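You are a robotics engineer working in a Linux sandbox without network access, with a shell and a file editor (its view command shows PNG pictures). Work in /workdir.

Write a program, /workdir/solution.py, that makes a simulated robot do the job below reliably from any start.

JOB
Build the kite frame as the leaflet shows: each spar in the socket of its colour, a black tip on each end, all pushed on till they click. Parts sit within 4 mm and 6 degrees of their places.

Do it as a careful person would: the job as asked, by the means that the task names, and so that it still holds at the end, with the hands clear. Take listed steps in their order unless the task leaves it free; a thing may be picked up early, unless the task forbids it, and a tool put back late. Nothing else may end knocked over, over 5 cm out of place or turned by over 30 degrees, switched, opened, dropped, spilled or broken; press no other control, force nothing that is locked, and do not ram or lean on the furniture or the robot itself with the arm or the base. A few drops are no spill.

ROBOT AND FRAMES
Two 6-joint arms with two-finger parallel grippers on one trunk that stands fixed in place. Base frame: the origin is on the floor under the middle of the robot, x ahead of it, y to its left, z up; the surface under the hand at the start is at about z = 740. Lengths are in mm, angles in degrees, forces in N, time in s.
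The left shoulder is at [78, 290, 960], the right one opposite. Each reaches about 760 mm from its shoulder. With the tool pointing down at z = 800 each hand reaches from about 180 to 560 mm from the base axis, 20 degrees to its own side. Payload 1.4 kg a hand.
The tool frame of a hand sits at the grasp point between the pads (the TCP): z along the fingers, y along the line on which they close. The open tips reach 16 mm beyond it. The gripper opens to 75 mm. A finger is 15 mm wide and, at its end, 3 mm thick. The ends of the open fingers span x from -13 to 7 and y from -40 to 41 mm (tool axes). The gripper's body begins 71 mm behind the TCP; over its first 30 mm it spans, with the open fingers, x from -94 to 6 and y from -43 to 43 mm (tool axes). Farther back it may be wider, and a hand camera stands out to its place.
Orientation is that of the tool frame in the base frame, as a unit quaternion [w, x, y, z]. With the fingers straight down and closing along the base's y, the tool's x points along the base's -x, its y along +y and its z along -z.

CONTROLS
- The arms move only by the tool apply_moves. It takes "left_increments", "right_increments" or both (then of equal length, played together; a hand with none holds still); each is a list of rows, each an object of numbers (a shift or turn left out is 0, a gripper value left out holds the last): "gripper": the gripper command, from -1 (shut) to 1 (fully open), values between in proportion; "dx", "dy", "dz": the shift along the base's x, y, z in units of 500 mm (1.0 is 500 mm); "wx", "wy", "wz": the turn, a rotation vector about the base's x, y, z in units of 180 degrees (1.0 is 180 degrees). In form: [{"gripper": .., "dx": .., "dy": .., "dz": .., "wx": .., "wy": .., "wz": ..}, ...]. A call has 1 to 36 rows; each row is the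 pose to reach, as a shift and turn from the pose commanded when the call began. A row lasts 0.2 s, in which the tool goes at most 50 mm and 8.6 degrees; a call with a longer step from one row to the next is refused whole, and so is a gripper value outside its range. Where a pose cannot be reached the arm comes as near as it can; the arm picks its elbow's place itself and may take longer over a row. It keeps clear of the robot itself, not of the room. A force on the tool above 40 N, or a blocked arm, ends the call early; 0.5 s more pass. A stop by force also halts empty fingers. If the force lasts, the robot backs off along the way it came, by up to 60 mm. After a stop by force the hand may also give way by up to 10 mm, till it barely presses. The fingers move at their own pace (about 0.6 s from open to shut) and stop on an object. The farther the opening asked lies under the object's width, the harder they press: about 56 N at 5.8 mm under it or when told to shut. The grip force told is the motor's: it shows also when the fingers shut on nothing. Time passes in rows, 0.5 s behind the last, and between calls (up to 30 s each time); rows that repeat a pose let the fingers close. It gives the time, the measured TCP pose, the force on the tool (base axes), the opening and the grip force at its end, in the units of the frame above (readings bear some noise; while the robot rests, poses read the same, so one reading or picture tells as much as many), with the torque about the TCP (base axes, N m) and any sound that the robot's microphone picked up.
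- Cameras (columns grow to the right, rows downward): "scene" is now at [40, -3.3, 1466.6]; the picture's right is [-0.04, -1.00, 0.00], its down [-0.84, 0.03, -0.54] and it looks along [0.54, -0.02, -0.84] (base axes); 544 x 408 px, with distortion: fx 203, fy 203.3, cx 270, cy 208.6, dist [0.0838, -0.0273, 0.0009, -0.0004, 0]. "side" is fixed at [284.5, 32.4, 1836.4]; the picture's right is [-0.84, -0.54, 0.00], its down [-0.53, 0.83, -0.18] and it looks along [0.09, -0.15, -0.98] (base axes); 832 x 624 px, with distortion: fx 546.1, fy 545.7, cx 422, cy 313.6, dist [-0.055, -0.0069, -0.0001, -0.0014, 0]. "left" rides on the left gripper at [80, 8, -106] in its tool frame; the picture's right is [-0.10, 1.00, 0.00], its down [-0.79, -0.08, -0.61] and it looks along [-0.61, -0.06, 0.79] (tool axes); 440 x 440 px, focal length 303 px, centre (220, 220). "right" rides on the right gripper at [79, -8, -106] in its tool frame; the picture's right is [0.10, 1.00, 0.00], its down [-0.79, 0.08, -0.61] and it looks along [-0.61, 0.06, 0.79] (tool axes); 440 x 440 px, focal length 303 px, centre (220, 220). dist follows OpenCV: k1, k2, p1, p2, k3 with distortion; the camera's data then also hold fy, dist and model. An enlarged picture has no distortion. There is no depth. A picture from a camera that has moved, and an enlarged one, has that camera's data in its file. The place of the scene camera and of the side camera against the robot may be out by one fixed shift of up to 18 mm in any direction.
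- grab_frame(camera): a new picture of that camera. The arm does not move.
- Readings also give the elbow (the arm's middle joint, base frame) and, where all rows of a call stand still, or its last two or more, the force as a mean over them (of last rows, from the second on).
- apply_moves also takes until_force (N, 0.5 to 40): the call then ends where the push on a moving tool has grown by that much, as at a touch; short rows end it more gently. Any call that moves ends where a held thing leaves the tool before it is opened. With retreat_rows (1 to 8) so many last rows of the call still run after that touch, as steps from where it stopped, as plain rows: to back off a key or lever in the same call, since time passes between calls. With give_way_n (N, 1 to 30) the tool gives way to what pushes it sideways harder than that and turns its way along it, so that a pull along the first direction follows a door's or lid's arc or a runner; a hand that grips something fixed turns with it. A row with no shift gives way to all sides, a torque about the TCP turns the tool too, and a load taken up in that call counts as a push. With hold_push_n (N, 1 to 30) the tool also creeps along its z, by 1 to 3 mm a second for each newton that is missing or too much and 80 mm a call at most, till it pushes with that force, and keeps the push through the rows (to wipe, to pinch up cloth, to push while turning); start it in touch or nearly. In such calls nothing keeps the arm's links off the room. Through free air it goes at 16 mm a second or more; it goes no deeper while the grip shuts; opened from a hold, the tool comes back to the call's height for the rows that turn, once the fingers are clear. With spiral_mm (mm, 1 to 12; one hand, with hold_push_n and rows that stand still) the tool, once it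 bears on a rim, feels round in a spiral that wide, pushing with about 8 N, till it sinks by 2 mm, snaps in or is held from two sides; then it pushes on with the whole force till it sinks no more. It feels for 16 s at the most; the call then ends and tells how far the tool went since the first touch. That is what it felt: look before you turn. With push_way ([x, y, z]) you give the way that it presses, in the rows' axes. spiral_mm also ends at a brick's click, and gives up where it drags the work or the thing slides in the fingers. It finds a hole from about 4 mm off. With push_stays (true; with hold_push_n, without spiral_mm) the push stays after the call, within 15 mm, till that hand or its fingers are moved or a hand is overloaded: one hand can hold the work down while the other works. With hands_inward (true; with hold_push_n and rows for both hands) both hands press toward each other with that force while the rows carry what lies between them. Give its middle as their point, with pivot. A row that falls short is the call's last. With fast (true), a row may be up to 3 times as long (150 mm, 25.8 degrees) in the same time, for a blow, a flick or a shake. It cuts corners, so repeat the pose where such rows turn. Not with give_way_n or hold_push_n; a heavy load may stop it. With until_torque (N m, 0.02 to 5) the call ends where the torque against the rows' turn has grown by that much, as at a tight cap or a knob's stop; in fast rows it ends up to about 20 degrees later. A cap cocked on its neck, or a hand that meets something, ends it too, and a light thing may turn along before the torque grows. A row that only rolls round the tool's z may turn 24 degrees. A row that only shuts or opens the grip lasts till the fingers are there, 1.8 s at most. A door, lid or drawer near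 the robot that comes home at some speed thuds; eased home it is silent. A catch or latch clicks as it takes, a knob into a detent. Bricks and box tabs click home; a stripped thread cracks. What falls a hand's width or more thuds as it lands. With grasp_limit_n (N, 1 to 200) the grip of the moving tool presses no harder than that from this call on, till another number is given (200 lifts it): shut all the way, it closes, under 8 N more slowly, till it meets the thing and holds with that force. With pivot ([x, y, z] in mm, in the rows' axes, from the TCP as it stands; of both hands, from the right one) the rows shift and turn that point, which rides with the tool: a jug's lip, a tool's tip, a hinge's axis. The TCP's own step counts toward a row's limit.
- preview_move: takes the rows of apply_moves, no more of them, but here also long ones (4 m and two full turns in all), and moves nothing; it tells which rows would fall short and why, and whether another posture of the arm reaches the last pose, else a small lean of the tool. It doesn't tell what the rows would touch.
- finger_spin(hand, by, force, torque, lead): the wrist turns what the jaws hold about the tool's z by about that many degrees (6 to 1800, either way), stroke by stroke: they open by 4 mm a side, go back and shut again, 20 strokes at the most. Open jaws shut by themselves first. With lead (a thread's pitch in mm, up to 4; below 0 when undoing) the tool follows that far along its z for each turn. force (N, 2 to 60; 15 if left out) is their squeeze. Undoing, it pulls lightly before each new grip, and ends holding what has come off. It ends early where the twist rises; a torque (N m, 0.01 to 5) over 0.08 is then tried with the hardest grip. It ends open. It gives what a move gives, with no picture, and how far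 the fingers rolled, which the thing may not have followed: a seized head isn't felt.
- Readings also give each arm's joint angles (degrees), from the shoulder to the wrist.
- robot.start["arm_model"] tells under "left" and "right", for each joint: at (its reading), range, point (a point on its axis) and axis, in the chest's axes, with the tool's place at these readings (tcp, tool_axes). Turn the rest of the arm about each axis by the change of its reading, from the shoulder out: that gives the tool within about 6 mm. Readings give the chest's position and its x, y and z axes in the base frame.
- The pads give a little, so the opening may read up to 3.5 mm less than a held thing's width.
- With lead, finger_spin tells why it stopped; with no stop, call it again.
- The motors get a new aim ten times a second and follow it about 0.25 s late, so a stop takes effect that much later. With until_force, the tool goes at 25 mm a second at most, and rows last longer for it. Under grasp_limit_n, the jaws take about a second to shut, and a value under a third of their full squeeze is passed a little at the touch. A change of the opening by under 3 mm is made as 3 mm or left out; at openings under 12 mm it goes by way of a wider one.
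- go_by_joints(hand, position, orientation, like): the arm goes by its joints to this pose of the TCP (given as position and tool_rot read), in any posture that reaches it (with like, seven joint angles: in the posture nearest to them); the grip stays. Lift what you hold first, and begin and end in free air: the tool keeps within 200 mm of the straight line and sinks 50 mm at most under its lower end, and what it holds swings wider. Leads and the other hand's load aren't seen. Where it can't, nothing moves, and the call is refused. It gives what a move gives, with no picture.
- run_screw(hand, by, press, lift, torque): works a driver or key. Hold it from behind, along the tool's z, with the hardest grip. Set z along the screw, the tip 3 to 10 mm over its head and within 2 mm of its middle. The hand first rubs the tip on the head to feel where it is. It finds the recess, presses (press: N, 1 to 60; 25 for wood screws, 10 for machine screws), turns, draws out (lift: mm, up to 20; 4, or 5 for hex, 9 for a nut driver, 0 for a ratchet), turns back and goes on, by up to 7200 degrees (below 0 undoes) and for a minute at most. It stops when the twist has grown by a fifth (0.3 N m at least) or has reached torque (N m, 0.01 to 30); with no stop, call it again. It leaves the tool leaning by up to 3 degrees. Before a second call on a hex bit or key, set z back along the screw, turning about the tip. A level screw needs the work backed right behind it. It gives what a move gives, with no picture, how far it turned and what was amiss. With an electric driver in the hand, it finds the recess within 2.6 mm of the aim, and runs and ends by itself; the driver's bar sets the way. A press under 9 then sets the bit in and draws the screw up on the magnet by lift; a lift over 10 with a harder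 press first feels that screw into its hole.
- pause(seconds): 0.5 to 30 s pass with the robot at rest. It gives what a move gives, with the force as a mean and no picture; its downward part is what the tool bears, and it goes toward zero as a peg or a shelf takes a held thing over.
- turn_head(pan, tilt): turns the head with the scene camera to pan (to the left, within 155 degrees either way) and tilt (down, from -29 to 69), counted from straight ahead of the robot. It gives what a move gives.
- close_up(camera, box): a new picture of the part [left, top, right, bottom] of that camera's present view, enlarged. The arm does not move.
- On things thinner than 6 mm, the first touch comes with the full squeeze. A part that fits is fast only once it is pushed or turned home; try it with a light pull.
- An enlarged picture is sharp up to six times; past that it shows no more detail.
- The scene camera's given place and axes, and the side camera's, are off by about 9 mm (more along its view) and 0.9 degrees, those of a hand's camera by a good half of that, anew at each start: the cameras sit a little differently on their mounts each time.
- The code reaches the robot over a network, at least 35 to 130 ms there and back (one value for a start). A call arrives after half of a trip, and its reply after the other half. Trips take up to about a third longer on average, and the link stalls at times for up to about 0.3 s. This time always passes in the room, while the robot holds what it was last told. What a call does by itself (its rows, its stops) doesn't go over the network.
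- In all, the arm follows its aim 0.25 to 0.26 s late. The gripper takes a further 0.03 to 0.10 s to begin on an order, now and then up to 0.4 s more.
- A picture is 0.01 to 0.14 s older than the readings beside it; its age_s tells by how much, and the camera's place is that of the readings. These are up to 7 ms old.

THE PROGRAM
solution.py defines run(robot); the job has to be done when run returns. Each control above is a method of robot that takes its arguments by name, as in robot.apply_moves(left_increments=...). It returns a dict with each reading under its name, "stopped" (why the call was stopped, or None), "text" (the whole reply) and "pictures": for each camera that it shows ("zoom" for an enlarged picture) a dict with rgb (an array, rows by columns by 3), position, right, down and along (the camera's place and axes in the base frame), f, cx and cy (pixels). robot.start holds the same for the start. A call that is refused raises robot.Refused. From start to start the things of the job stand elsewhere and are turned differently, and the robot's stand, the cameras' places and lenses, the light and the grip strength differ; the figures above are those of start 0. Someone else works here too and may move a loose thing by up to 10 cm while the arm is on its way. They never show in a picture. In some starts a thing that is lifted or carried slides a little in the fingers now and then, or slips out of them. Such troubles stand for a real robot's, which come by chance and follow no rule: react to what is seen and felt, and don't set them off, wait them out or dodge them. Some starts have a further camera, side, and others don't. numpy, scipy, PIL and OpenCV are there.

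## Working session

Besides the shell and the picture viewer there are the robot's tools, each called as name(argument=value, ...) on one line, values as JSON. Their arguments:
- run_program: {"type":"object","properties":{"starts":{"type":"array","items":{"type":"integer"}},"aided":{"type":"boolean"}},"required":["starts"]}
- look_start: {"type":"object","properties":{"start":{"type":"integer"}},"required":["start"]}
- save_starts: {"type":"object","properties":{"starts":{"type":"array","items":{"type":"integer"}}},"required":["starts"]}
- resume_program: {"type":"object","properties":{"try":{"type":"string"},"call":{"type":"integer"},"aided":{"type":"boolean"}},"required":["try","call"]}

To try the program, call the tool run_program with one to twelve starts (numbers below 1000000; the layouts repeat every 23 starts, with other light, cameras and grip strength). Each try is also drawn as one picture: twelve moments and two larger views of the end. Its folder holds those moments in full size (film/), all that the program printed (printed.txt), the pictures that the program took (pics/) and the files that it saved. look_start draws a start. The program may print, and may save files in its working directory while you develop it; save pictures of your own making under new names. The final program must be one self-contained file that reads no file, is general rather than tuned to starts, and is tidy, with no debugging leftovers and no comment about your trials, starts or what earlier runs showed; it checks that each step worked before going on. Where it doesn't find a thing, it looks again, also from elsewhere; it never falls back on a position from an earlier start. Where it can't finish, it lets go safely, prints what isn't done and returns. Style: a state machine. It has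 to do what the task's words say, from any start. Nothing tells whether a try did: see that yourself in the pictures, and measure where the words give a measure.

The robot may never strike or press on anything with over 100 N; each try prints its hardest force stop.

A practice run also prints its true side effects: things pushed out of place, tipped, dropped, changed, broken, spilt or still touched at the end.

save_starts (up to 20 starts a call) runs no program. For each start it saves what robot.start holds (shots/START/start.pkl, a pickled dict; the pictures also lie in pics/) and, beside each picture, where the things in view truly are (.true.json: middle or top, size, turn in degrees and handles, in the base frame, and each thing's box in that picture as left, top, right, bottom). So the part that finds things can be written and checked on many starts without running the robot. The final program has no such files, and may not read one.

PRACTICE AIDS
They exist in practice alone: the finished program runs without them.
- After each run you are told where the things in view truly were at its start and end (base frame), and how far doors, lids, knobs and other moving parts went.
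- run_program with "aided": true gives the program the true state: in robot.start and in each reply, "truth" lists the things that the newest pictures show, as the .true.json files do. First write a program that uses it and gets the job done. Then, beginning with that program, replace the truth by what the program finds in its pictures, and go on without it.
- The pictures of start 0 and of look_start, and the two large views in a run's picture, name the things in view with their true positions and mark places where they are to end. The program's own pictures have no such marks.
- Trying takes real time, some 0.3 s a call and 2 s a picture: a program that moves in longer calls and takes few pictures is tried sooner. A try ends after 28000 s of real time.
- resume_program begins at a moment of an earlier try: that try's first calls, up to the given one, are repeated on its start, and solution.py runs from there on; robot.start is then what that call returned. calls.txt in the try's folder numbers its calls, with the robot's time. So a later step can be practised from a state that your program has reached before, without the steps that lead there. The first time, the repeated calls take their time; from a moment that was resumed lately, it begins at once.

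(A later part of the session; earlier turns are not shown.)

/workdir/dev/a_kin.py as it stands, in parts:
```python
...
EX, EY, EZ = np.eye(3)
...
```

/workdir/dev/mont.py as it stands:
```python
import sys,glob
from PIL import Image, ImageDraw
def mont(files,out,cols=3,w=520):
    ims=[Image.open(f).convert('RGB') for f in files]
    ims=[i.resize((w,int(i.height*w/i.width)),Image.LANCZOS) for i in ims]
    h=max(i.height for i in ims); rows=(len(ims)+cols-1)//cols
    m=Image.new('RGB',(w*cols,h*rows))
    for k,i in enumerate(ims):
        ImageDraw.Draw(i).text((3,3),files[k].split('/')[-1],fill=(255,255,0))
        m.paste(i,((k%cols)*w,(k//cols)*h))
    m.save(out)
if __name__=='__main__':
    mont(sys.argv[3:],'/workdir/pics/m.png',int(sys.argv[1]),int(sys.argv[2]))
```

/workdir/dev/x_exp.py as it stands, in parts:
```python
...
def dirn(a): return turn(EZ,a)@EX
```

View /workdir/pics/m.png

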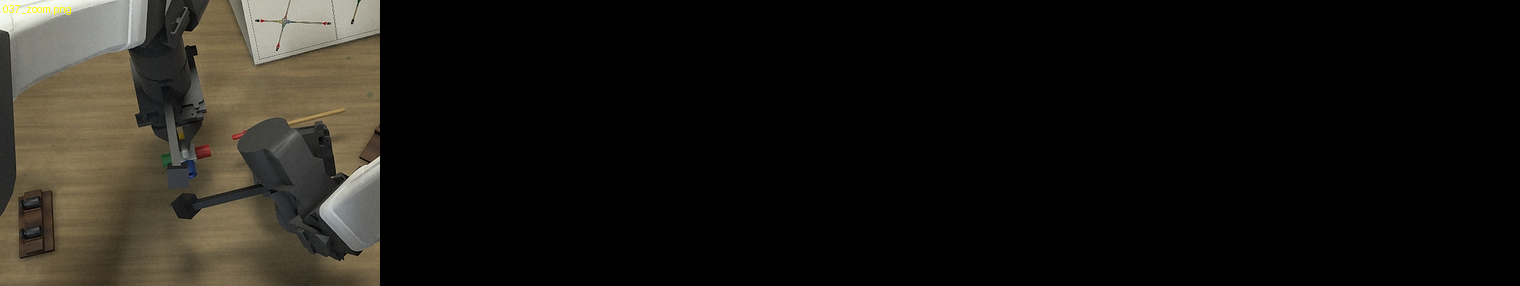

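```bash
cd /workdir; ls dev runs; cat dev/a_kin.py
```

```text
dev:
a_kin.py
b_body.py
base0.py
e1.py
e2.py
kin0.py
last.sh
mont.py
t1.py
t2.py
t3.py
x_exp.py

runs:
003_start0
004_start0
005_start0
006_start0
007_start0
008_start0
009_start0
010_start0
011_start0
import numpy as np
import cv2
from scipy.spatial.transform import Rotation

# ---------------------------------------------------------------- geometry
EX, EY, EZ = np.eye(3)
SIDE = {'left': 1.0, 'right': -1.0}
OTHER = {'left': 'right', 'right': 'left'}
DOWN = np.diag([-1.0, 1.0, -1.0])


def unit(v):
    v = np.asarray(v, float)
    return v / np.maximum(np.linalg.norm(v, axis=-1, keepdims=True), 1e-12)


def rot(vector):
    """Rotation matrix of a rotation vector in radians."""
    return cv2.Rodrigues(np.asarray(vector, float).reshape(3))[0]


def turn(axis, degrees):
    return rot(unit(axis) * np.radians(degrees))


def rotvec(matrix):
    return Rotation.from_matrix(matrix).as_rotvec()


def angle_between(a, b):
    return float(np.degrees(np.arccos(np.clip(unit(a) @ unit(b), -1, 1))))


def swing(a, b):
    """The smallest rotation that takes direction a to direction b."""
    axis = np.cross(unit(a), unit(b))
    if np.linalg.norm(axis) < 1e-9:
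        return np.eye(3) if np.dot(a, b) > 0 else turn(axes_along(a)[:, 1], 180)
    return turn(axis, angle_between(a, b))


def axes_along(x, up=EZ):
    """Right-handed axes with the given x and with z as near to `up` as it can be."""
    x = unit(x)
    y = np.cross(up, x)
    if np.linalg.norm(y) < 1e-6:
        y = np.cross(np.roll(up, 1), x)
    y = unit(y)
    return np.column_stack([x, y, np.cross(x, y)])


def pose(rotation=None, position=(0, 0, 0)):
    T = np.eye(4)
    if rotation is not None:
        T[:3, :3] = rotation
    T[:3, 3] = position
    return T


def shift(x=0.0, y=0.0, z=0.0):
    return pose(None, (x, y, z))


def inverse(T):
    return pose(T[:3, :3].T, -T[:3, :3].T @ T[:3, 3])


def place(T, points):
    return np.asarray(points, float) @ T[:3, :3].T + T[:3, 3]


def blend(A, B, part):
    R = rot(part * rotvec(B[:3, :3] @ A[:3, :3].T)) @ A[:3, :3]
    return pose(R, A[:3, 3] + part * (B[:3, 3] - A[:3, 3]))


def pose_gap(A, B):
    """Distance (mm) and angle (degrees) between two poses."""
    return (float(np.linalg.norm(A[:3, 3] - B[:3, 3])),
            float(np.degrees(np.linalg.norm(rotvec(A[:3, :3] @ B[:3, :3].T)))))


# -------------------------------------------------------------- kinematics
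SHOULDER_OUT, UPPER_ARM, FOREARM, WRIST = 20.0, 264.0, 252.24, 74.0
FOREARM_BEND = np.radians(13.76)
TCP_FROM_WRIST = np.array([44.0, 0.0, 166.3])
JOINT_LOW = np.radians([-140, -88, 2, -88, -88, -118])
JOINT_HIGH = np.radians([140, 118, 175, 88, 88, 118])


def axis_turns(axis, angles):
    c, s = np.cos(angles), np.sin(angles)
    R = np.zeros(np.shape(angles) + (3, 3))
    i, j = (axis + 1) % 3, (axis + 2) % 3
    R[..., axis, axis] = 1
    R[..., i, i] = R[..., j, j] = c
    R[..., j, i], R[..., i, j] = s, -s
    return R


class Arm:
    """Closed-form kinematics of one arm; every method also takes stacks of poses or angles."""

    def __init__(self, base):
        self.base = np.asarray(base, float)

    def chain(self, q):
        """Shoulder, elbow, wrist and hand joints, and the tool pose."""
        q = np.asarray(q, float)
        out = np.stack([np.cos(q[..., 0]), np.sin(q[..., 0]), 0 * q[..., 0]], -1)

        def link(length, lean):
            return length * (np.sin(lean)[..., None] * out + np.cos(lean)[..., None] * EZ)

        pitch = q[..., 1] + q[..., 2] + q[..., 3]
        shoulder = self.base + SHOULDER_OUT * out
        elbow = shoulder + link(UPPER_ARM, q[..., 1])
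        wrist = elbow + link(FOREARM, q[..., 1] + q[..., 2] - FOREARM_BEND)
        hand = wrist + link(WRIST, pitch)
        R = axis_turns(2, q[..., 0]) @ axis_turns(1, pitch) @ axis_turns(0, q[..., 4]) @ axis_turns(2, q[..., 5])
        T = np.zeros(q.shape[:-1] + (4, 4))
        T[..., :3, :3], T[..., :3, 3], T[..., 3, 3] = R, hand + R @ TCP_FROM_WRIST, 1
        return shoulder, elbow, wrist, hand, T

    def tool(self, q):
        return self.chain(q)[-1]

    def joints(self, T):
        """Joint angles with the elbow up; not a number where the pose is out of reach."""
        R = T[..., :3, :3]
        hand = T[..., :3, 3] - R @ TCP_FROM_WRIST - self.base
        q0 = np.arctan2(hand[..., 1], hand[..., 0])
        M = axis_turns(2, -q0) @ R
        q4 = -np.arcsin(np.clip(M[..., 1, 2], -1, 1))
        q5 = np.arctan2(M[..., 1, 0], M[..., 1, 1])
        pitch = np.arctan2(M[..., 0, 2], M[..., 2, 2]) % (2 * np.pi)
        r = np.hypot(hand[..., 0], hand[..., 1]) - SHOULDER_OUT - WRIST * np.sin(pitch)
        z = hand[..., 2] - WRIST * np.cos(pitch)
        cosine = (r * r + z * z - UPPER_ARM ** 2 - FOREARM ** 2) / (2 * UPPER_ARM * FOREARM)
        bend = np.where(np.abs(cosine) <= 1, np.arccos(np.clip(cosine, -1, 1)), np.nan)
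        q1 = np.arctan2(r, z) - np.arctan2(FOREARM * np.sin(bend), UPPER_ARM + FOREARM * np.cos(bend))
        q2 = bend + FOREARM_BEND
        return np.stack([q0, q1, q2, pitch - q1 - q2, q4, q5], -1)

    def jacobian(self, q):
        """Shift (mm) and turn (radians) of the tool per radian of each joint."""
        shoulder, elbow, wrist, hand, T = self.chain(q)
        across = np.array([-np.sin(q[0]), np.cos(q[0]), 0])
        fifth = axis_turns(2, q[0]) @ axis_turns(1, q[1] + q[2] + q[3]) @ EX
        axes = np.array([EZ, across, across, across, fifth, T[:3, 2]])
        points = np.array([self.base, shoulder, elbow, wrist, hand, hand])
        return np.vstack([np.cross(axes, T[:3, 3] - points).T, axes.T])


def joint_room(q):
    """Degrees left to the nearest joint limit, a stretched elbow counting as one."""
    low = JOINT_LOW.copy()
    low[2] = FOREARM_BEND + np.radians(8)
    room = np.degrees(np.minimum(q - low, JOINT_HIGH - q).min(-1))
    return np.where(np.isnan(room), -90.0, room)
```

```bash
cd /workdir; cat dev/b_body.py dev/x_exp.py dev/e1.py dev/e2.py
```

```text
# ------------------------------------------------------------ robot's body
TABLE_Z = 740.0
STIFFNESS = np.array([80.0, 80.0, 80.0, 10.0, 10.0, 10.0]) * 1000  # N mm per radian
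FINGER_END = 16.0


def hand_balls(opening, side):
    """Balls (x, y, z, radius) in the tool frame that cover the fingers, the gripper and its camera."""
    half = opening / 2
    finger = np.array([[2, 2, 11, 5], [-3, 3, 0, 9], [-2, 6, -14, 9], [-19, 5, -13, 8], [-7, 13, -33, 14],
                       [-32, 11, -33, 13], [-58, 14, -46, 13], [-83, 14, -52, 13], [-8, 18, -52, 14]], float)
    finger[:, 1] += half
    body = [[x, y, -65, 21] for x in (-79, -44, -9) for y in (-28, 0, 28)]
    body += [[-44, 0, -95, 33], [-44, 0, -125, 33], [-82, 0, -90, 19]]
    body += [[x, 6 * side, -114, 9] for x in (5, 25, 45, 62)] + [[87, 9 * side, -114, 20]]
    return np.vstack([finger, finger * [1, -1, 1, 1], body])


def link_balls(arm, q):
    """Balls over the links of an arm, the wrist's first."""
    shoulder, elbow, wrist, hand, _ = arm.chain(q)
    fifth = (axis_turns(2, q[..., 0]) @ axis_turns(1, q[..., 1] + q[..., 2] + q[..., 3]))[..., 0]
    balls = [(hand, 42), (hand - 42 * fifth, 38), (hand + 30 * fifth, 36), ((hand + wrist) / 2, 45), (wrist, 48)]
    balls += [(wrist + (elbow - wrist) * part, 45) for part in (0.2, 0.4, 0.6, 0.8)] + [(elbow, 58)]
    balls += [(elbow + (shoulder - elbow) * part, 48) for part in (0.25, 0.5, 0.75, 1.0)]
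    return np.stack([np.concatenate([p, np.full(p.shape[:-1] + (1,), float(r))], -1) for p, r in balls], -2)


def carry(T, balls):
    """Balls given in a frame, placed by one pose or by a stack of poses."""
    centres = np.einsum('...ij,nj->...ni', T[..., :3, :3], balls[:, :3]) + T[..., None, :3, 3]
    return np.concatenate([centres, np.broadcast_to(balls[:, 3:], centres.shape[:-1] + (1,))], -1)


def ball_gap(a, b):
    """Smallest gap between two sets of balls (or stacks of sets)."""
    squares = ((a[..., :3] ** 2).sum(-1)[..., :, None] + (b[..., :3] ** 2).sum(-1)[..., None, :]
               - 2 * a[..., :3] @ np.swapaxes(b[..., :3], -1, -2))
    gaps = np.sqrt(np.maximum(squares, 0)) - a[..., :, None, 3] - b[..., None, :, 3]
    return gaps.min((-1, -2))
import pickle, time
from PIL import Image
np.set_printoptions(precision=1,suppress=True,linewidth=190)
DEAD=np.radians([.25,.8,1.,.5,.4,.5])
class Bot:
    def __init__(s,robot):
        s.r=robot; s.last=robot.start; s.log=[]
        s.arm={h:Arm([60,300*SIDE[h],960]) for h in SIDE}
        s.cmd={h:s.q(h) for h in SIDE}; s.grip={h:s.last[h+'_gripper_width']/37.5-1 for h in SIDE}
        s.bias={h:np.zeros(6) for h in SIDE}
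    def T(s,h):
        q=s.last[h+'_tool_rot']
        return pose(Rotation.from_quat([q[1],q[2],q[3],q[0]]).as_matrix(),s.last[h+'_position'])
    def q(s,h): return s.arm[h].joints(s.T(h))
    def call(s,name,**k):
        r=getattr(s.r,name)(**k)
        if 'left_position' in r: s.last=r
        s.log.append((name,k,{a:b for a,b in r.items() if a!='pictures'}))
        extra=[l for l in r['text'].split('\n') if not l.startswith(('left_','right_','time','chest','head','left j','right j')) and 'times;' not in l]
        if extra or r['stopped']: print('   >>',len(s.log),r['stopped'],extra)
        return r
    def send(s,paths,**k):
        n=max(len(p) for p in paths.values())
        for i in range(0,n,36):
            a={}
            for h,p in paths.items():
                p=list(p)+[p[-1]]*(n-len(p)); C=s.arm[h].tool(s.cmd[h]); rows=[]
                for q in p[i:i+36]:
                    T=s.arm[h].tool(q); d=(T[:3,3]-C[:3,3])/500; w=rotvec(T[:3,:3]@C[:3,:3].T)/np.pi
                    rows.append({a:float(v) for a,v in dict(dx=d[0],dy=d[1],dz=d[2],wx=w[0],wy=w[1],wz=w[2],gripper=s.grip[h]).items()})
                a[h+'_increments']=rows; s.cmd[h]=q
            r=s.call('apply_moves',**a,**k)
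        return r
    def path(s,h,T,v=30,straight=False):
        q0=s.cmd[h]; q1=s.arm[h].joints(T); assert joint_room(q1)>-6,(h,np.degrees(q1))
        q1=q1+s.bias[h]
        for n in range(1,200):
            if straight: qs=[s.arm[h].joints(blend(s.arm[h].tool(q0),s.arm[h].tool(q1),(i+1)/n)) for i in range(n)]
            else: qs=[q0+(q1-q0)*(i+1)/n for i in range(n)]
            Ts=[s.arm[h].tool(q) for q in [q0]+qs]; g=np.array([pose_gap(a,b) for a,b in zip(Ts,Ts[1:])]).max(0)
            if g[0]<v and g[1]<7: return qs
    def go(s,h,T,v=30,dither=False,straight=False):
        qs=s.path(h,T,v,straight)
        if dither: qs+=[qs[-1]+a*DEAD*[1,1,-1,1,1,1] for a in (3,-2.6,2.2,-1.9,1.6,-1.3,1,-.7,.4,0)]
        r=s.send({h:qs})
        if dither: s.bias[h]=s.cmd[h]-s.q(h)
        print(h,'go err',s.T(h)[:3,3]-T[:3,3],'e',np.degrees(s.cmd[h]-s.q(h)))
        return r
    def fingers(s,h,w,**k):
        s.grip[h]=w/37.5-1; r=s.send({h:[s.cmd[h]]*2},**k); print(h,'width',r[h+'_gripper_width'],r[h+'_grasp_force'])
    def shot(s,cam,box=None):
        s.call('grab_frame',camera=cam) if box is None else s.call('close_up',camera=cam,box=box)
    def zoom(s,cam,P,half):
        c=s.r.start['pictures'][cam]; d=np.array(P)-c['position']
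        u=c['cx']+c['f']*d@c['right']/(d@c['along']); v=c['cy']+c['f']*d@c['down']/(d@c['along'])
        s.call('close_up',camera=cam,box=[int(u-half),int(v-half),int(u+half),int(v+half)])
    def thing(s,name): return [t for t in s.last['truth'] if t['name']==name][0]
    def ff(s,h,F,P):
        q=s.q(h); J=s.arm[h].jacobian(q)
        return (J[:3].T@F+J[3:].T@np.cross(P-s.T(h)[:3,3],F))/STIFFNESS
    def save(s): pickle.dump(s.log,open('log.pkl','wb'))
def dirn(a): return turn(EZ,a)@EX
def run(robot):
    b=Bot(robot)
    try: main(b)
    finally: b.save()
def main(b):
    c=b.thing('centre cross'); sp=b.thing('red spar')
    G=pose(turn(EZ,c['yaw']-180)@DOWN@turn(EY,-15),np.array(c['centre'])+[0,0,19])
    b.grip['left']=-.1
    b.go('left',shift(z=50)@G); b.shot('left'); b.shot('left',[120,80,320,280])
    b.go('left',shift(z=20)@G,dither=True); b.shot('left',[120,80,320,280])
    b.go('left',G,v=8); b.shot('left',[120,80,320,280])
    b.fingers('left',0); b.shot('left',[120,80,320,280]); print(b.thing('centre cross'))
    b.go('left',shift(z=50)@G,v=15,straight=True); b.shot('left',[120,80,320,280]); print(b.thing('centre cross'),b.T('left')[:3,3])
    u=dirn(sp['yaw']-90)
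    G=pose(turn(EZ,sp['yaw']+90)@DOWN@turn(EY,-10),np.array(sp['centre'])+u*(80.5-25)+[0,0,8])
    b.grip['right']=-.2
    b.go('right',shift(z=120)@G);b.go('right',shift(z=50)@G); b.shot('right'); b.shot('right',[120,80,320,280])
    b.go('right',shift(z=20)@G,dither=True); b.shot('right',[120,80,320,280])
    b.go('right',G,v=8); b.shot('right',[120,80,320,280])
    b.fingers('right',0); b.shot('right',[120,80,320,280]); print(b.thing('red spar'))
    b.go('right',shift(z=60)@G,v=15,straight=True); b.shot('right',[120,80,320,280]); print(b.thing('red spar'),b.T('right')[:3,3])
    b.go('right',shift(z=60)@G@pose(turn(EY,-6)),dither=True); print(b.thing('red spar'))
    W=pose(turn(EZ,-74),[470,130,815])
    F=W@pose(turn(EZ,-90))
    TL=F@pose(turn(EZ,180)@DOWN@turn(EY,-15),[0,0,27])
    b.go('left',TL,dither=True)
    TR=W@pose(turn(EX,61))@pose(DOWN@turn(EY,-10),[32+25+25,0,8])
    b.go('right',shift(0,-40,80)@TR); b.go('right',TR,dither=True)
    b.shot('left');b.shot('right');b.zoom('side',W[:3,3],80);b.zoom('scene',W[:3,3],50)
    print(b.thing('centre cross'),b.thing('red spar'))
def run(robot):
    b=Bot(robot); b.grip={'left':-1,'right':-1}
    try: main(b)
    finally: b.save()
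def rel(b):
    c=b.thing('centre cross'); s=b.thing('red spar')
    u=dirn(c['yaw']+90); mouth=np.array(c['centre'])-[0,0,7]+32*u
    el=np.radians(90-s['tilt']); a=dirn(s['yaw']+90)*np.cos(el)+EZ*np.sin(el)
    end=np.array(s['centre'])-80.5*a
    return mouth,u,end,a,c
def show(b,tag):
    m,u,e,a,c=rel(b); A=axes_along(u)
    print(tag,'gap',(e-m)@A,'ang',np.degrees(a@A)[1:],'ctilt',c['tilt'],'mouth',m,'FL',b.last['left_ft_force'],'FR',b.last['right_ft_force'],b.last['left_gripper_width'],b.last['right_gripper_width'])
def main(b):
    m,u,e,a,c=rel(b)
    X=pose(None,e)@pose(turn(a,22))@pose(None,-e)
    b.go('right',X@b.T('right'),dither=True)
    for i in range(2):
        m,u,e,a,c=rel(b); show(b,'al')
        X=pose(None,m+8*u)@pose(swing(a,u))@pose(None,-e)
        b.go('right',X@b.T('right'),dither=True)
    show(b,'al'); b.shot('left',[20,80,260,320]);b.shot('right',[120,0,320,200])
    T=b.T('right'); m,u,e,a,c=rel(b)
    q0={h:b.cmd[h].copy() for h in SIDE}
    for d in (6,12,18,24):
        q=b.arm['right'].joints(pose(None,-d*u)@T)+b.bias['right']
        b.send({'right':[q+k*DEAD*[1,1,-1,1,1,1] for k in (1,-1,1,-1,0)]}); show(b,f'in {d}')
    q0['right']=q
    b.shot('left',[20,80,260,320]);b.shot('right',[120,0,320,200])
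    f={'left':b.ff('left',u,m),'right':b.ff('right',-u,m)}
    for F in list(range(2,26,2)):
        r=b.send({h:[q0[h]+(F-2+k)*f[h] for k in (.7,1.4,2,2)] for h in SIDE}); show(b,f'F {F}')
        print('      e',[np.degrees(b.q(h)-q0[h]) for h in SIDE])
        if 'click' in r['text'] or r['stopped']: break
    b.shot('left',[20,80,260,320]);b.shot('right',[120,0,320,200])
    b.send({h:[q0[h]+k*f[h] for k in np.linspace(F,0,8)] for h in SIDE}); show(b,'end')
    b.shot('left',[20,80,260,320]);b.shot('right',[120,0,320,200])
```

```bash
cd /workdir; python - <<'E'
s=open('dev/e2.py').read()
s=s.replace("""a=dirn(s['yaw']+90)*np.cos(el)+EZ*np.sin(el)
""","""a=dirn(s['yaw']+90)*np.cos(el)+EZ*np.sin(el)
    if a@u<0: a=-a
    print('      spar',s['centre'],s['yaw'],s['tilt'],'cross',c['centre'],c['yaw'],c['tilt'])
""")
open('dev/e2.py','w').write(s)
E
cat dev/a_kin.py dev/b_body.py dev/x_exp.py dev/e2.py > solution.py; cat runs/011_start0/printed.txt | head -30; ls runs/011_start0 runs/011_start0/pics
```

```text
right go err [0.1 0.7 2.4] e [ 0.1  0.4 -0.2 -0.1  0.4 -0.1]
al gap [191.8  10.    7. ] ang [-1.  0.] ctilt 1 mouth [476.7 105.  806. ] FL [-1.3, 1.4, -0.8] FR [-0.3, 0.4, -1.5] 6.9 8.8
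Traceback (most recent call last):
  File "solution.py", line 266, in run
    try: main(b)
         ~~~~^^^
  File "solution.py", line 284, in main
    b.go('right',X@b.T('right'),dither=True)
    ~~~~^^^^^^^^^^^^^^^^^^^^^^^^^^^^^^^^^^^^
  File "solution.py", line 244, in go
    qs=s.path(h,T,v,straight)
  File "solution.py", line 236, in path
    q0=s.cmd[h]; q1=s.arm[h].joints(T); assert joint_room(q1)>-6,(h,np.degrees(q1))
                                               ^^^^^^^^^^^^^^^^^
AssertionError: ('right', array([ 27.6,   nan,   nan,   nan, -22.5, -88.6]))
runs/011_start0:
calls.txt
film
film.png
log.pkl
pics
printed.txt
solution.py

runs/011_start0/pics:
037_zoom.json
037_zoom.png
```

resume_program(try="010_start0", call=31, aided=true)

```text
start 0: the program ran to its end; ended at 68 s after 24 calls; force stops 0; side effects: kf cross is still touched; kf wing a is still touched; picture: runs/012_start0/film.png
truly, at the start (base frame, mm): centre cross middle [531.0, 52.0, 757.0], turned 156.0 degrees; yellow spar middle [510.0, -218.0, 759.0], turned -123.0 degrees; spar tip middle [385.0, 340.0, 761.0], turned 12.0 degrees; blue spar middle [536.0, -194.0, 759.0], turned -123.0 degrees; spar tip middle [405.0, -394.0, 761.0], turned 22.0 degrees; red spar middle [554.0, -166.0, 759.0], turned -123.0 degrees; spar tip middle [428.0, 350.0, 761.0], turned 12.0 degrees; green spar middle [499.0, -252.0, 759.0], turned -123.0 degrees; spar tip middle [445.0, -378.0, 761.0], turned 22.0 degrees; tip board middle [406.0, 344.0, 748.0], turned -77.0 degrees; tip board middle [425.0, -387.0, 748.0], turned -68.0 degrees
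truly, at the end (base frame, mm): centre cross middle [435.0, 238.0, 781.0], turned -160.0 degrees; yellow spar middle [509.0, -219.0, 759.0], turned -123.0 degrees; spar tip middle [385.0, 340.0, 761.0], turned 12.0 degrees; blue spar middle [535.0, -195.0, 759.0], turned -123.0 degrees; spar tip middle [405.0, -394.0, 761.0], turned 22.0 degrees; red spar middle [538.0, -52.0, 796.0], turned -24.0 degrees; spar tip middle [428.0, 350.0, 761.0], turned 12.0 degrees; green spar middle [498.0, -252.0, 759.0], turned -123.0 degrees; spar tip middle [445.0, -378.0, 761.0], turned 22.0 degrees; tip board middle [406.0, 344.0, 748.0], turned -77.0 degrees; spar rest middle [518.0, -204.0, 750.0], turned -123.0 degrees; leaflet middle [827.0, -124.0, 873.0], turned -73.0 degrees; tip board middle [425.0, -387.0, 748.0], turned -68.0 degrees
8.0, 140.0, 814.0] -166.0 2
F 4 gap [-0.2  5.4  3. ] ang [-1.  0.] ctilt 2 mouth [475.7 109.  807. ] FL [-0.7, 3.5, -0.2] FR [0.8, -7.3, 1.6] 6.9 8.8
      e [array([-0.1, -0.1, -0. ,  0.2, -0.4, -0. ]), array([-0.5, -0.5,  0.3, -0.6,  0.5, -0.1])]
      spar [499.0, 32.0, 810.0] 13.0 90 cross [468.0, 140.0, 814.0] -166.0 2
F 6 gap [-0.2  5.4  3. ] ang [-1.  0.] ctilt 2 mouth [475.7 109.  807. ] FL [0.6, 5.0, -0.5] FR [0.1, -7.4, 1.4] 6.9 8.8
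      e [array([-0.2, -0.1, -0. ,  0.1, -0.4, -0.2]), array([-0.5, -0.4,  0.3, -0.9,  0.3, -0.2])]
      spar [499.0, 32.0, 810.0] 13.0 90 cross [468.0, 140.0, 814.0] -166.0 2
F 8 gap [-0.2  5.4  3. ] ang [-1.  0.] ctilt 2 mouth [475.7 109.  807. ] FL [-10.6, 12.0, -1.9] FR [1.3, -10.8, 0.3] 6.9 8.8
      e [array([-0.2, -0.1, -0.1,  0.1, -0.3, -0.3]), array([-0.4, -0.4,  0.2, -0.7,  0.2,  0. ])]
      spar [499.0, 32.0, 810.0] 14.0 90 cross [468.0, 141.0, 814.0] -165.0 2
F 10 gap [0.8 3.1 3. ] ang [-1.  0.] ctilt 2 mouth [476.3 110.1 807. ] FL [-5.2, 10.6, -0.6] FR [2.7, -10.6, -0.2] 6.9 8.8
      e [array([-0.2, -0.1, -0.2,  0.1, -0.2, -0.4]), array([-0.4, -0.5,  0.3, -0.7,  0.1,  0.2])]
      spar [499.0, 32.0, 810.0] 15.0 90 cross [468.0, 141.0, 814.0] -165.0 2
F 12 gap [0.8 1.7 3. ] ang [0. 0.] ctilt 2 mouth [476.3 110.1 807. ] FL [-1.8, 11.8, 1.0] FR [1.8, -14.0, 1.5] 6.9 8.8
      e [array([-0.3, -0.1, -0.2,  0. , -0.2, -0.6]), array([-0.3, -0.5,  0.2, -0.7,  0.1,  0.3])]
      spar [499.0, 33.0, 810.0] 15.0 90 cross [468.0, 141.0, 814.0] -165.0 2
F 14 gap [-0.2  2.   3. ] ang [0. 0.] ctilt 2 mouth [476.3 110.1 807. ] FL [-5.6, 14.0, -0.1] FR [2.8, -14.9, 0.1] 6.9 8.8
      e [array([-0.3, -0.1, -0.3,  0.1, -0.1, -0.6]), array([-0.2, -0.5,  0.2, -0.8, -0. ,  0.3])]
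   >> 19 stopped in row 4 (left hand): the arm was blocked; the commanded pose is now the measured one ['stops so far: 1', 'stopped in row 4 (left hand): the arm was blocked; the commanded pose is now the measured one']
      spar [495.0, 34.0, 810.0] 13.0 90 cross [464.0, 145.0, 814.0] -166.0 4
F 16 gap [2.7 4.6 3. ] ang [-1.  0.] ctilt 4 mouth [471.7 114.  807. ] FL [-0.7, 1.0, -0.4] FR [0.2, 0.3, -0.5] 6.9 8.8
      e [array([-0.2,  0. , -0.3,  1.9, -1.8,  0.1]), array([-0. , -0.4,  0.2, -0.3,  1.8,  0.3])]
   >> 22 None ['stops so far: 1']
      spar [538.0, -52.0, 796.0] -24.0 86 cross [435.0, 238.0, 781.0] -160.0 24
end gap [218.   53.4  27.6] ang [-39.7  -4. ] ctilt 24 mouth [445.9 207.9 774. ] FL [-3.2, 1.0, 1.7] FR [-3.5, -3.6, 5.1] 6.9 8.8
```

```bash
cd /workdir; cat runs/012_start0/printed.txt; ls runs/012_start0/pics; python dev/mont.py 4 400 runs/012_start0/pics/*.png
```

```text
      spar [512.0, -2.0, 809.0] -165.0 90 cross [468.0, 136.0, 813.0] -166.0 2
right go err [-0.1  0.4  1.1] e [ 0.   0.4 -0.2 -0.4  0.3 -0.2]
      spar [512.0, -1.0, 812.0] 15.0 90 cross [469.0, 136.0, 813.0] -166.0 1
      spar [512.0, -1.0, 812.0] 15.0 90 cross [469.0, 136.0, 813.0] -166.0 1
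al gap [30.8  7.2  6. ] ang [1. 0.] ctilt 1 mouth [476.7 105.  806. ] FL [-1.3, 1.4, -0.8] FR [-0.8, -0.1, -0.1] 6.9 8.8
right go err [-0.3 -0.9 -1. ] e [ 0.1  0.1 -0.3  0.3  0.5  0.3]
      spar [498.0, 18.0, 805.0] 13.0 90 cross [469.0, 136.0, 813.0] -166.0 1
      spar [498.0, 18.0, 805.0] 13.0 90 cross [469.0, 136.0, 813.0] -166.0 1
al gap [ 9.  1. -1.] ang [-1.  0.] ctilt 1 mouth [476.7 105.  806. ] FL [-1.1, 0.9, 0.2] FR [-0.9, -0.5, -0.4] 6.9 8.8
right go err [1.3 1.6 0.8] e [ 0.2  0.1  0.1 -0.1  0.6  0.1]
      spar [501.0, 19.0, 807.0] 14.0 90 cross [469.0, 136.0, 813.0] -166.0 1
al gap [8.8 2.7 1. ] ang [0. 0.] ctilt 1 mouth [476.7 105.  806. ] FL [-0.3, 0.0, -1.0] FR [0.9, -0.3, -1.0] 6.9 8.8
      spar [501.0, 19.0, 807.0] 14.0 90 cross [469.0, 136.0, 813.0] -166.0 1
      spar [500.0, 23.0, 809.0] 15.0 90 cross [469.0, 136.0, 813.0] -166.0 1
in 6 gap [4.7 1.3 3. ] ang [1. 0.] ctilt 1 mouth [476.7 105.  806. ] FL [-0.5, -0.5, -0.6] FR [-0.2, -0.6, 0.8] 6.9 8.8
      spar [500.0, 28.0, 811.0] 14.0 90 cross [469.0, 136.0, 813.0] -166.0 1
in 12 gap [-0.2  4.   5. ] ang [0. 0.] ctilt 1 mouth [476.7 105.  806. ] FL [-1.6, 0.5, -0.6] FR [-0.2, -1.9, -0.5] 6.9 8.8
      spar [500.0, 29.0, 811.0] 12.0 90 cross [469.0, 138.0, 813.0] -166.0 1
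in 18 gap [0.8 6.5 5. ] ang [-2.  0.] ctilt 1 mouth [476.7 107.  806. ] FL [-1.3, 1.2, -0.1] FR [-0.7, -2.2, 1.9] 6.9 8.8
      spar [499.0, 32.0, 811.0] 12.0 90 cross [468.0, 140.0, 813.0] -166.0 2
in 24 gap [-0.2  6.8  5. ] ang [-2.  0.] ctilt 2 mouth [475.7 109.  806. ] FL [-1.1, 0.2, -1.6] FR [-1.7, -3.8, 2.9] 6.9 8.8
      spar [499.0, 32.0, 810.0] 13.0 90 cross [468.0, 140.0, 813.0] -166.0 2
F 2 gap [-0.2  5.4  4. ] ang [-1.  0.] ctilt 2 mouth [475.7 109.  806. ] FL [-1.2, 2.1, -0.5] FR [0.1, -4.7, 1.6] 6.9 8.8
      e [array([-0.1, -0.1, -0. ,  0.3, -0.6, -0.1]), array([-0.6, -0.5,  0.4, -0.6,  0.6, -0.3])]
      spar [499.0, 32.0, 810.0] 13.0 90 cross [468.0, 140.0, 814.0] -166.0 2
F 4 gap [-0.2  5.4  3. ] ang [-1.  0.] ctilt 2 mouth [475.7 109.  807. ] FL [-0.7, 3.5, -0.2] FR [0.8, -7.3, 1.6] 6.9 8.8
      e [array([-0.1, -0.1, -0. ,  0.2, -0.4, -0. ]), array([-0.5, -0.5,  0.3, -0.6,  0.5, -0.1])]
      spar [499.0, 32.0, 810.0] 13.0 90 cross [468.0, 140.0, 814.0] -166.0 2
F 6 gap [-0.2  5.4  3. ] ang [-1.  0.] ctilt 2 mouth [475.7 109.  807. ] FL [0.6, 5.0, -0.5] FR [0.1, -7.4, 1.4] 6.9 8.8
      e [array([-0.2, -0.1, -0. ,  0.1, -0.4, -0.2]), array([-0.5, -0.4,  0.3, -0.9,  0.3, -0.2])]
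      spar [499.0, 32.0, 810.0] 13.0 90 cross [468.0, 140.0, 814.0] -166.0 2
F 8 gap [-0.2  5.4  3. ] ang [-1.  0.] ctilt 2 mouth [475.7 109.  807. ] FL [-10.6, 12.0, -1.9] FR [1.3, -10.8, 0.3] 6.9 8.8
      e [array([-0.2, -0.1, -0.1,  0.1, -0.3, -0.3]), array([-0.4, -0.4,  0.2, -0.7,  0.2,  0. ])]
      spar [499.0, 32.0, 810.0] 14.0 90 cross [468.0, 141.0, 814.0] -165.0 2
F 10 gap [0.8 3.1 3. ] ang [-1.  0.] ctilt 2 mouth [476.3 110.1 807. ] FL [-5.2, 10.6, -0.6] FR [2.7, -10.6, -0.2] 6.9 8.8
      e [array([-0.2, -0.1, -0.2,  0.1, -0.2, -0.4]), array([-0.4, -0.5,  0.3, -0.7,  0.1,  0.2])]
      spar [499.0, 32.0, 810.0] 15.0 90 cross [468.0, 141.0, 814.0] -165.0 2
F 12 gap [0.8 1.7 3. ] ang [0. 0.] ctilt 2 mouth [476.3 110.1 807. ] FL [-1.8, 11.8, 1.0] FR [1.8, -14.0, 1.5] 6.9 8.8
      e [array([-0.3, -0.1, -0.2,  0. , -0.2, -0.6]), array([-0.3, -0.5,  0.2, -0.7,  0.1,  0.3])]
      spar [499.0, 33.0, 810.0] 15.0 90 cross [468.0, 141.0, 814.0] -165.0 2
F 14 gap [-0.2  2.   3. ] ang [0. 0.] ctilt 2 mouth [476.3 110.1 807. ] FL [-5.6, 14.0, -0.1] FR [2.8, -14.9, 0.1] 6.9 8.8
      e [array([-0.3, -0.1, -0.3,  0.1, -0.1, -0.6]), array([-0.2, -0.5,  0.2, -0.8, -0. ,  0.3])]
   >> 19 stopped in row 4 (left hand): the arm was blocked; the commanded pose is now the measured one ['stops so far: 1', 'stopped in row 4 (left hand): the arm was blocked; the commanded pose is now the measured one']
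      spar [495.0, 34.0, 810.0] 13.0 90 cross [464.0, 145.0, 814.0] -166.0 4
F 16 gap [2.7 4.6 3. ] ang [-1.  0.] ctilt 4 mouth [471.7 114.  807. ] FL [-0.7, 1.0, -0.4] FR [0.2, 0.3, -0.5] 6.9 8.8
      e [array([-0.2,  0. , -0.3,  1.9, -1.8,  0.1]), array([-0. , -0.4,  0.2, -0.3,  1.8,  0.3])]
   >> 22 None ['stops so far: 1']
      spar [538.0, -52.0, 796.0] -24.0 86 cross [435.0, 238.0, 781.0] -160.0 24
end gap [218.   53.4  27.6] ang [-39.7  -4. ] ctilt 24 mouth [445.9 207.9 774. ] FL [-3.2, 1.0, 1.7] FR [-3.5, -3.6, 5.1] 6.9 8.8
038_zoom.json
038_zoom.png
043_zoom.json
043_zoom.png
044_zoom.json
044_zoom.png
050_zoom.json
050_zoom.png
051_zoom.json
051_zoom.png
062_zoom.json
062_zoom.png
063_zoom.json
063_zoom.png
066_zoom.json
066_zoom.png
067_zoom.json
067_zoom.png
```

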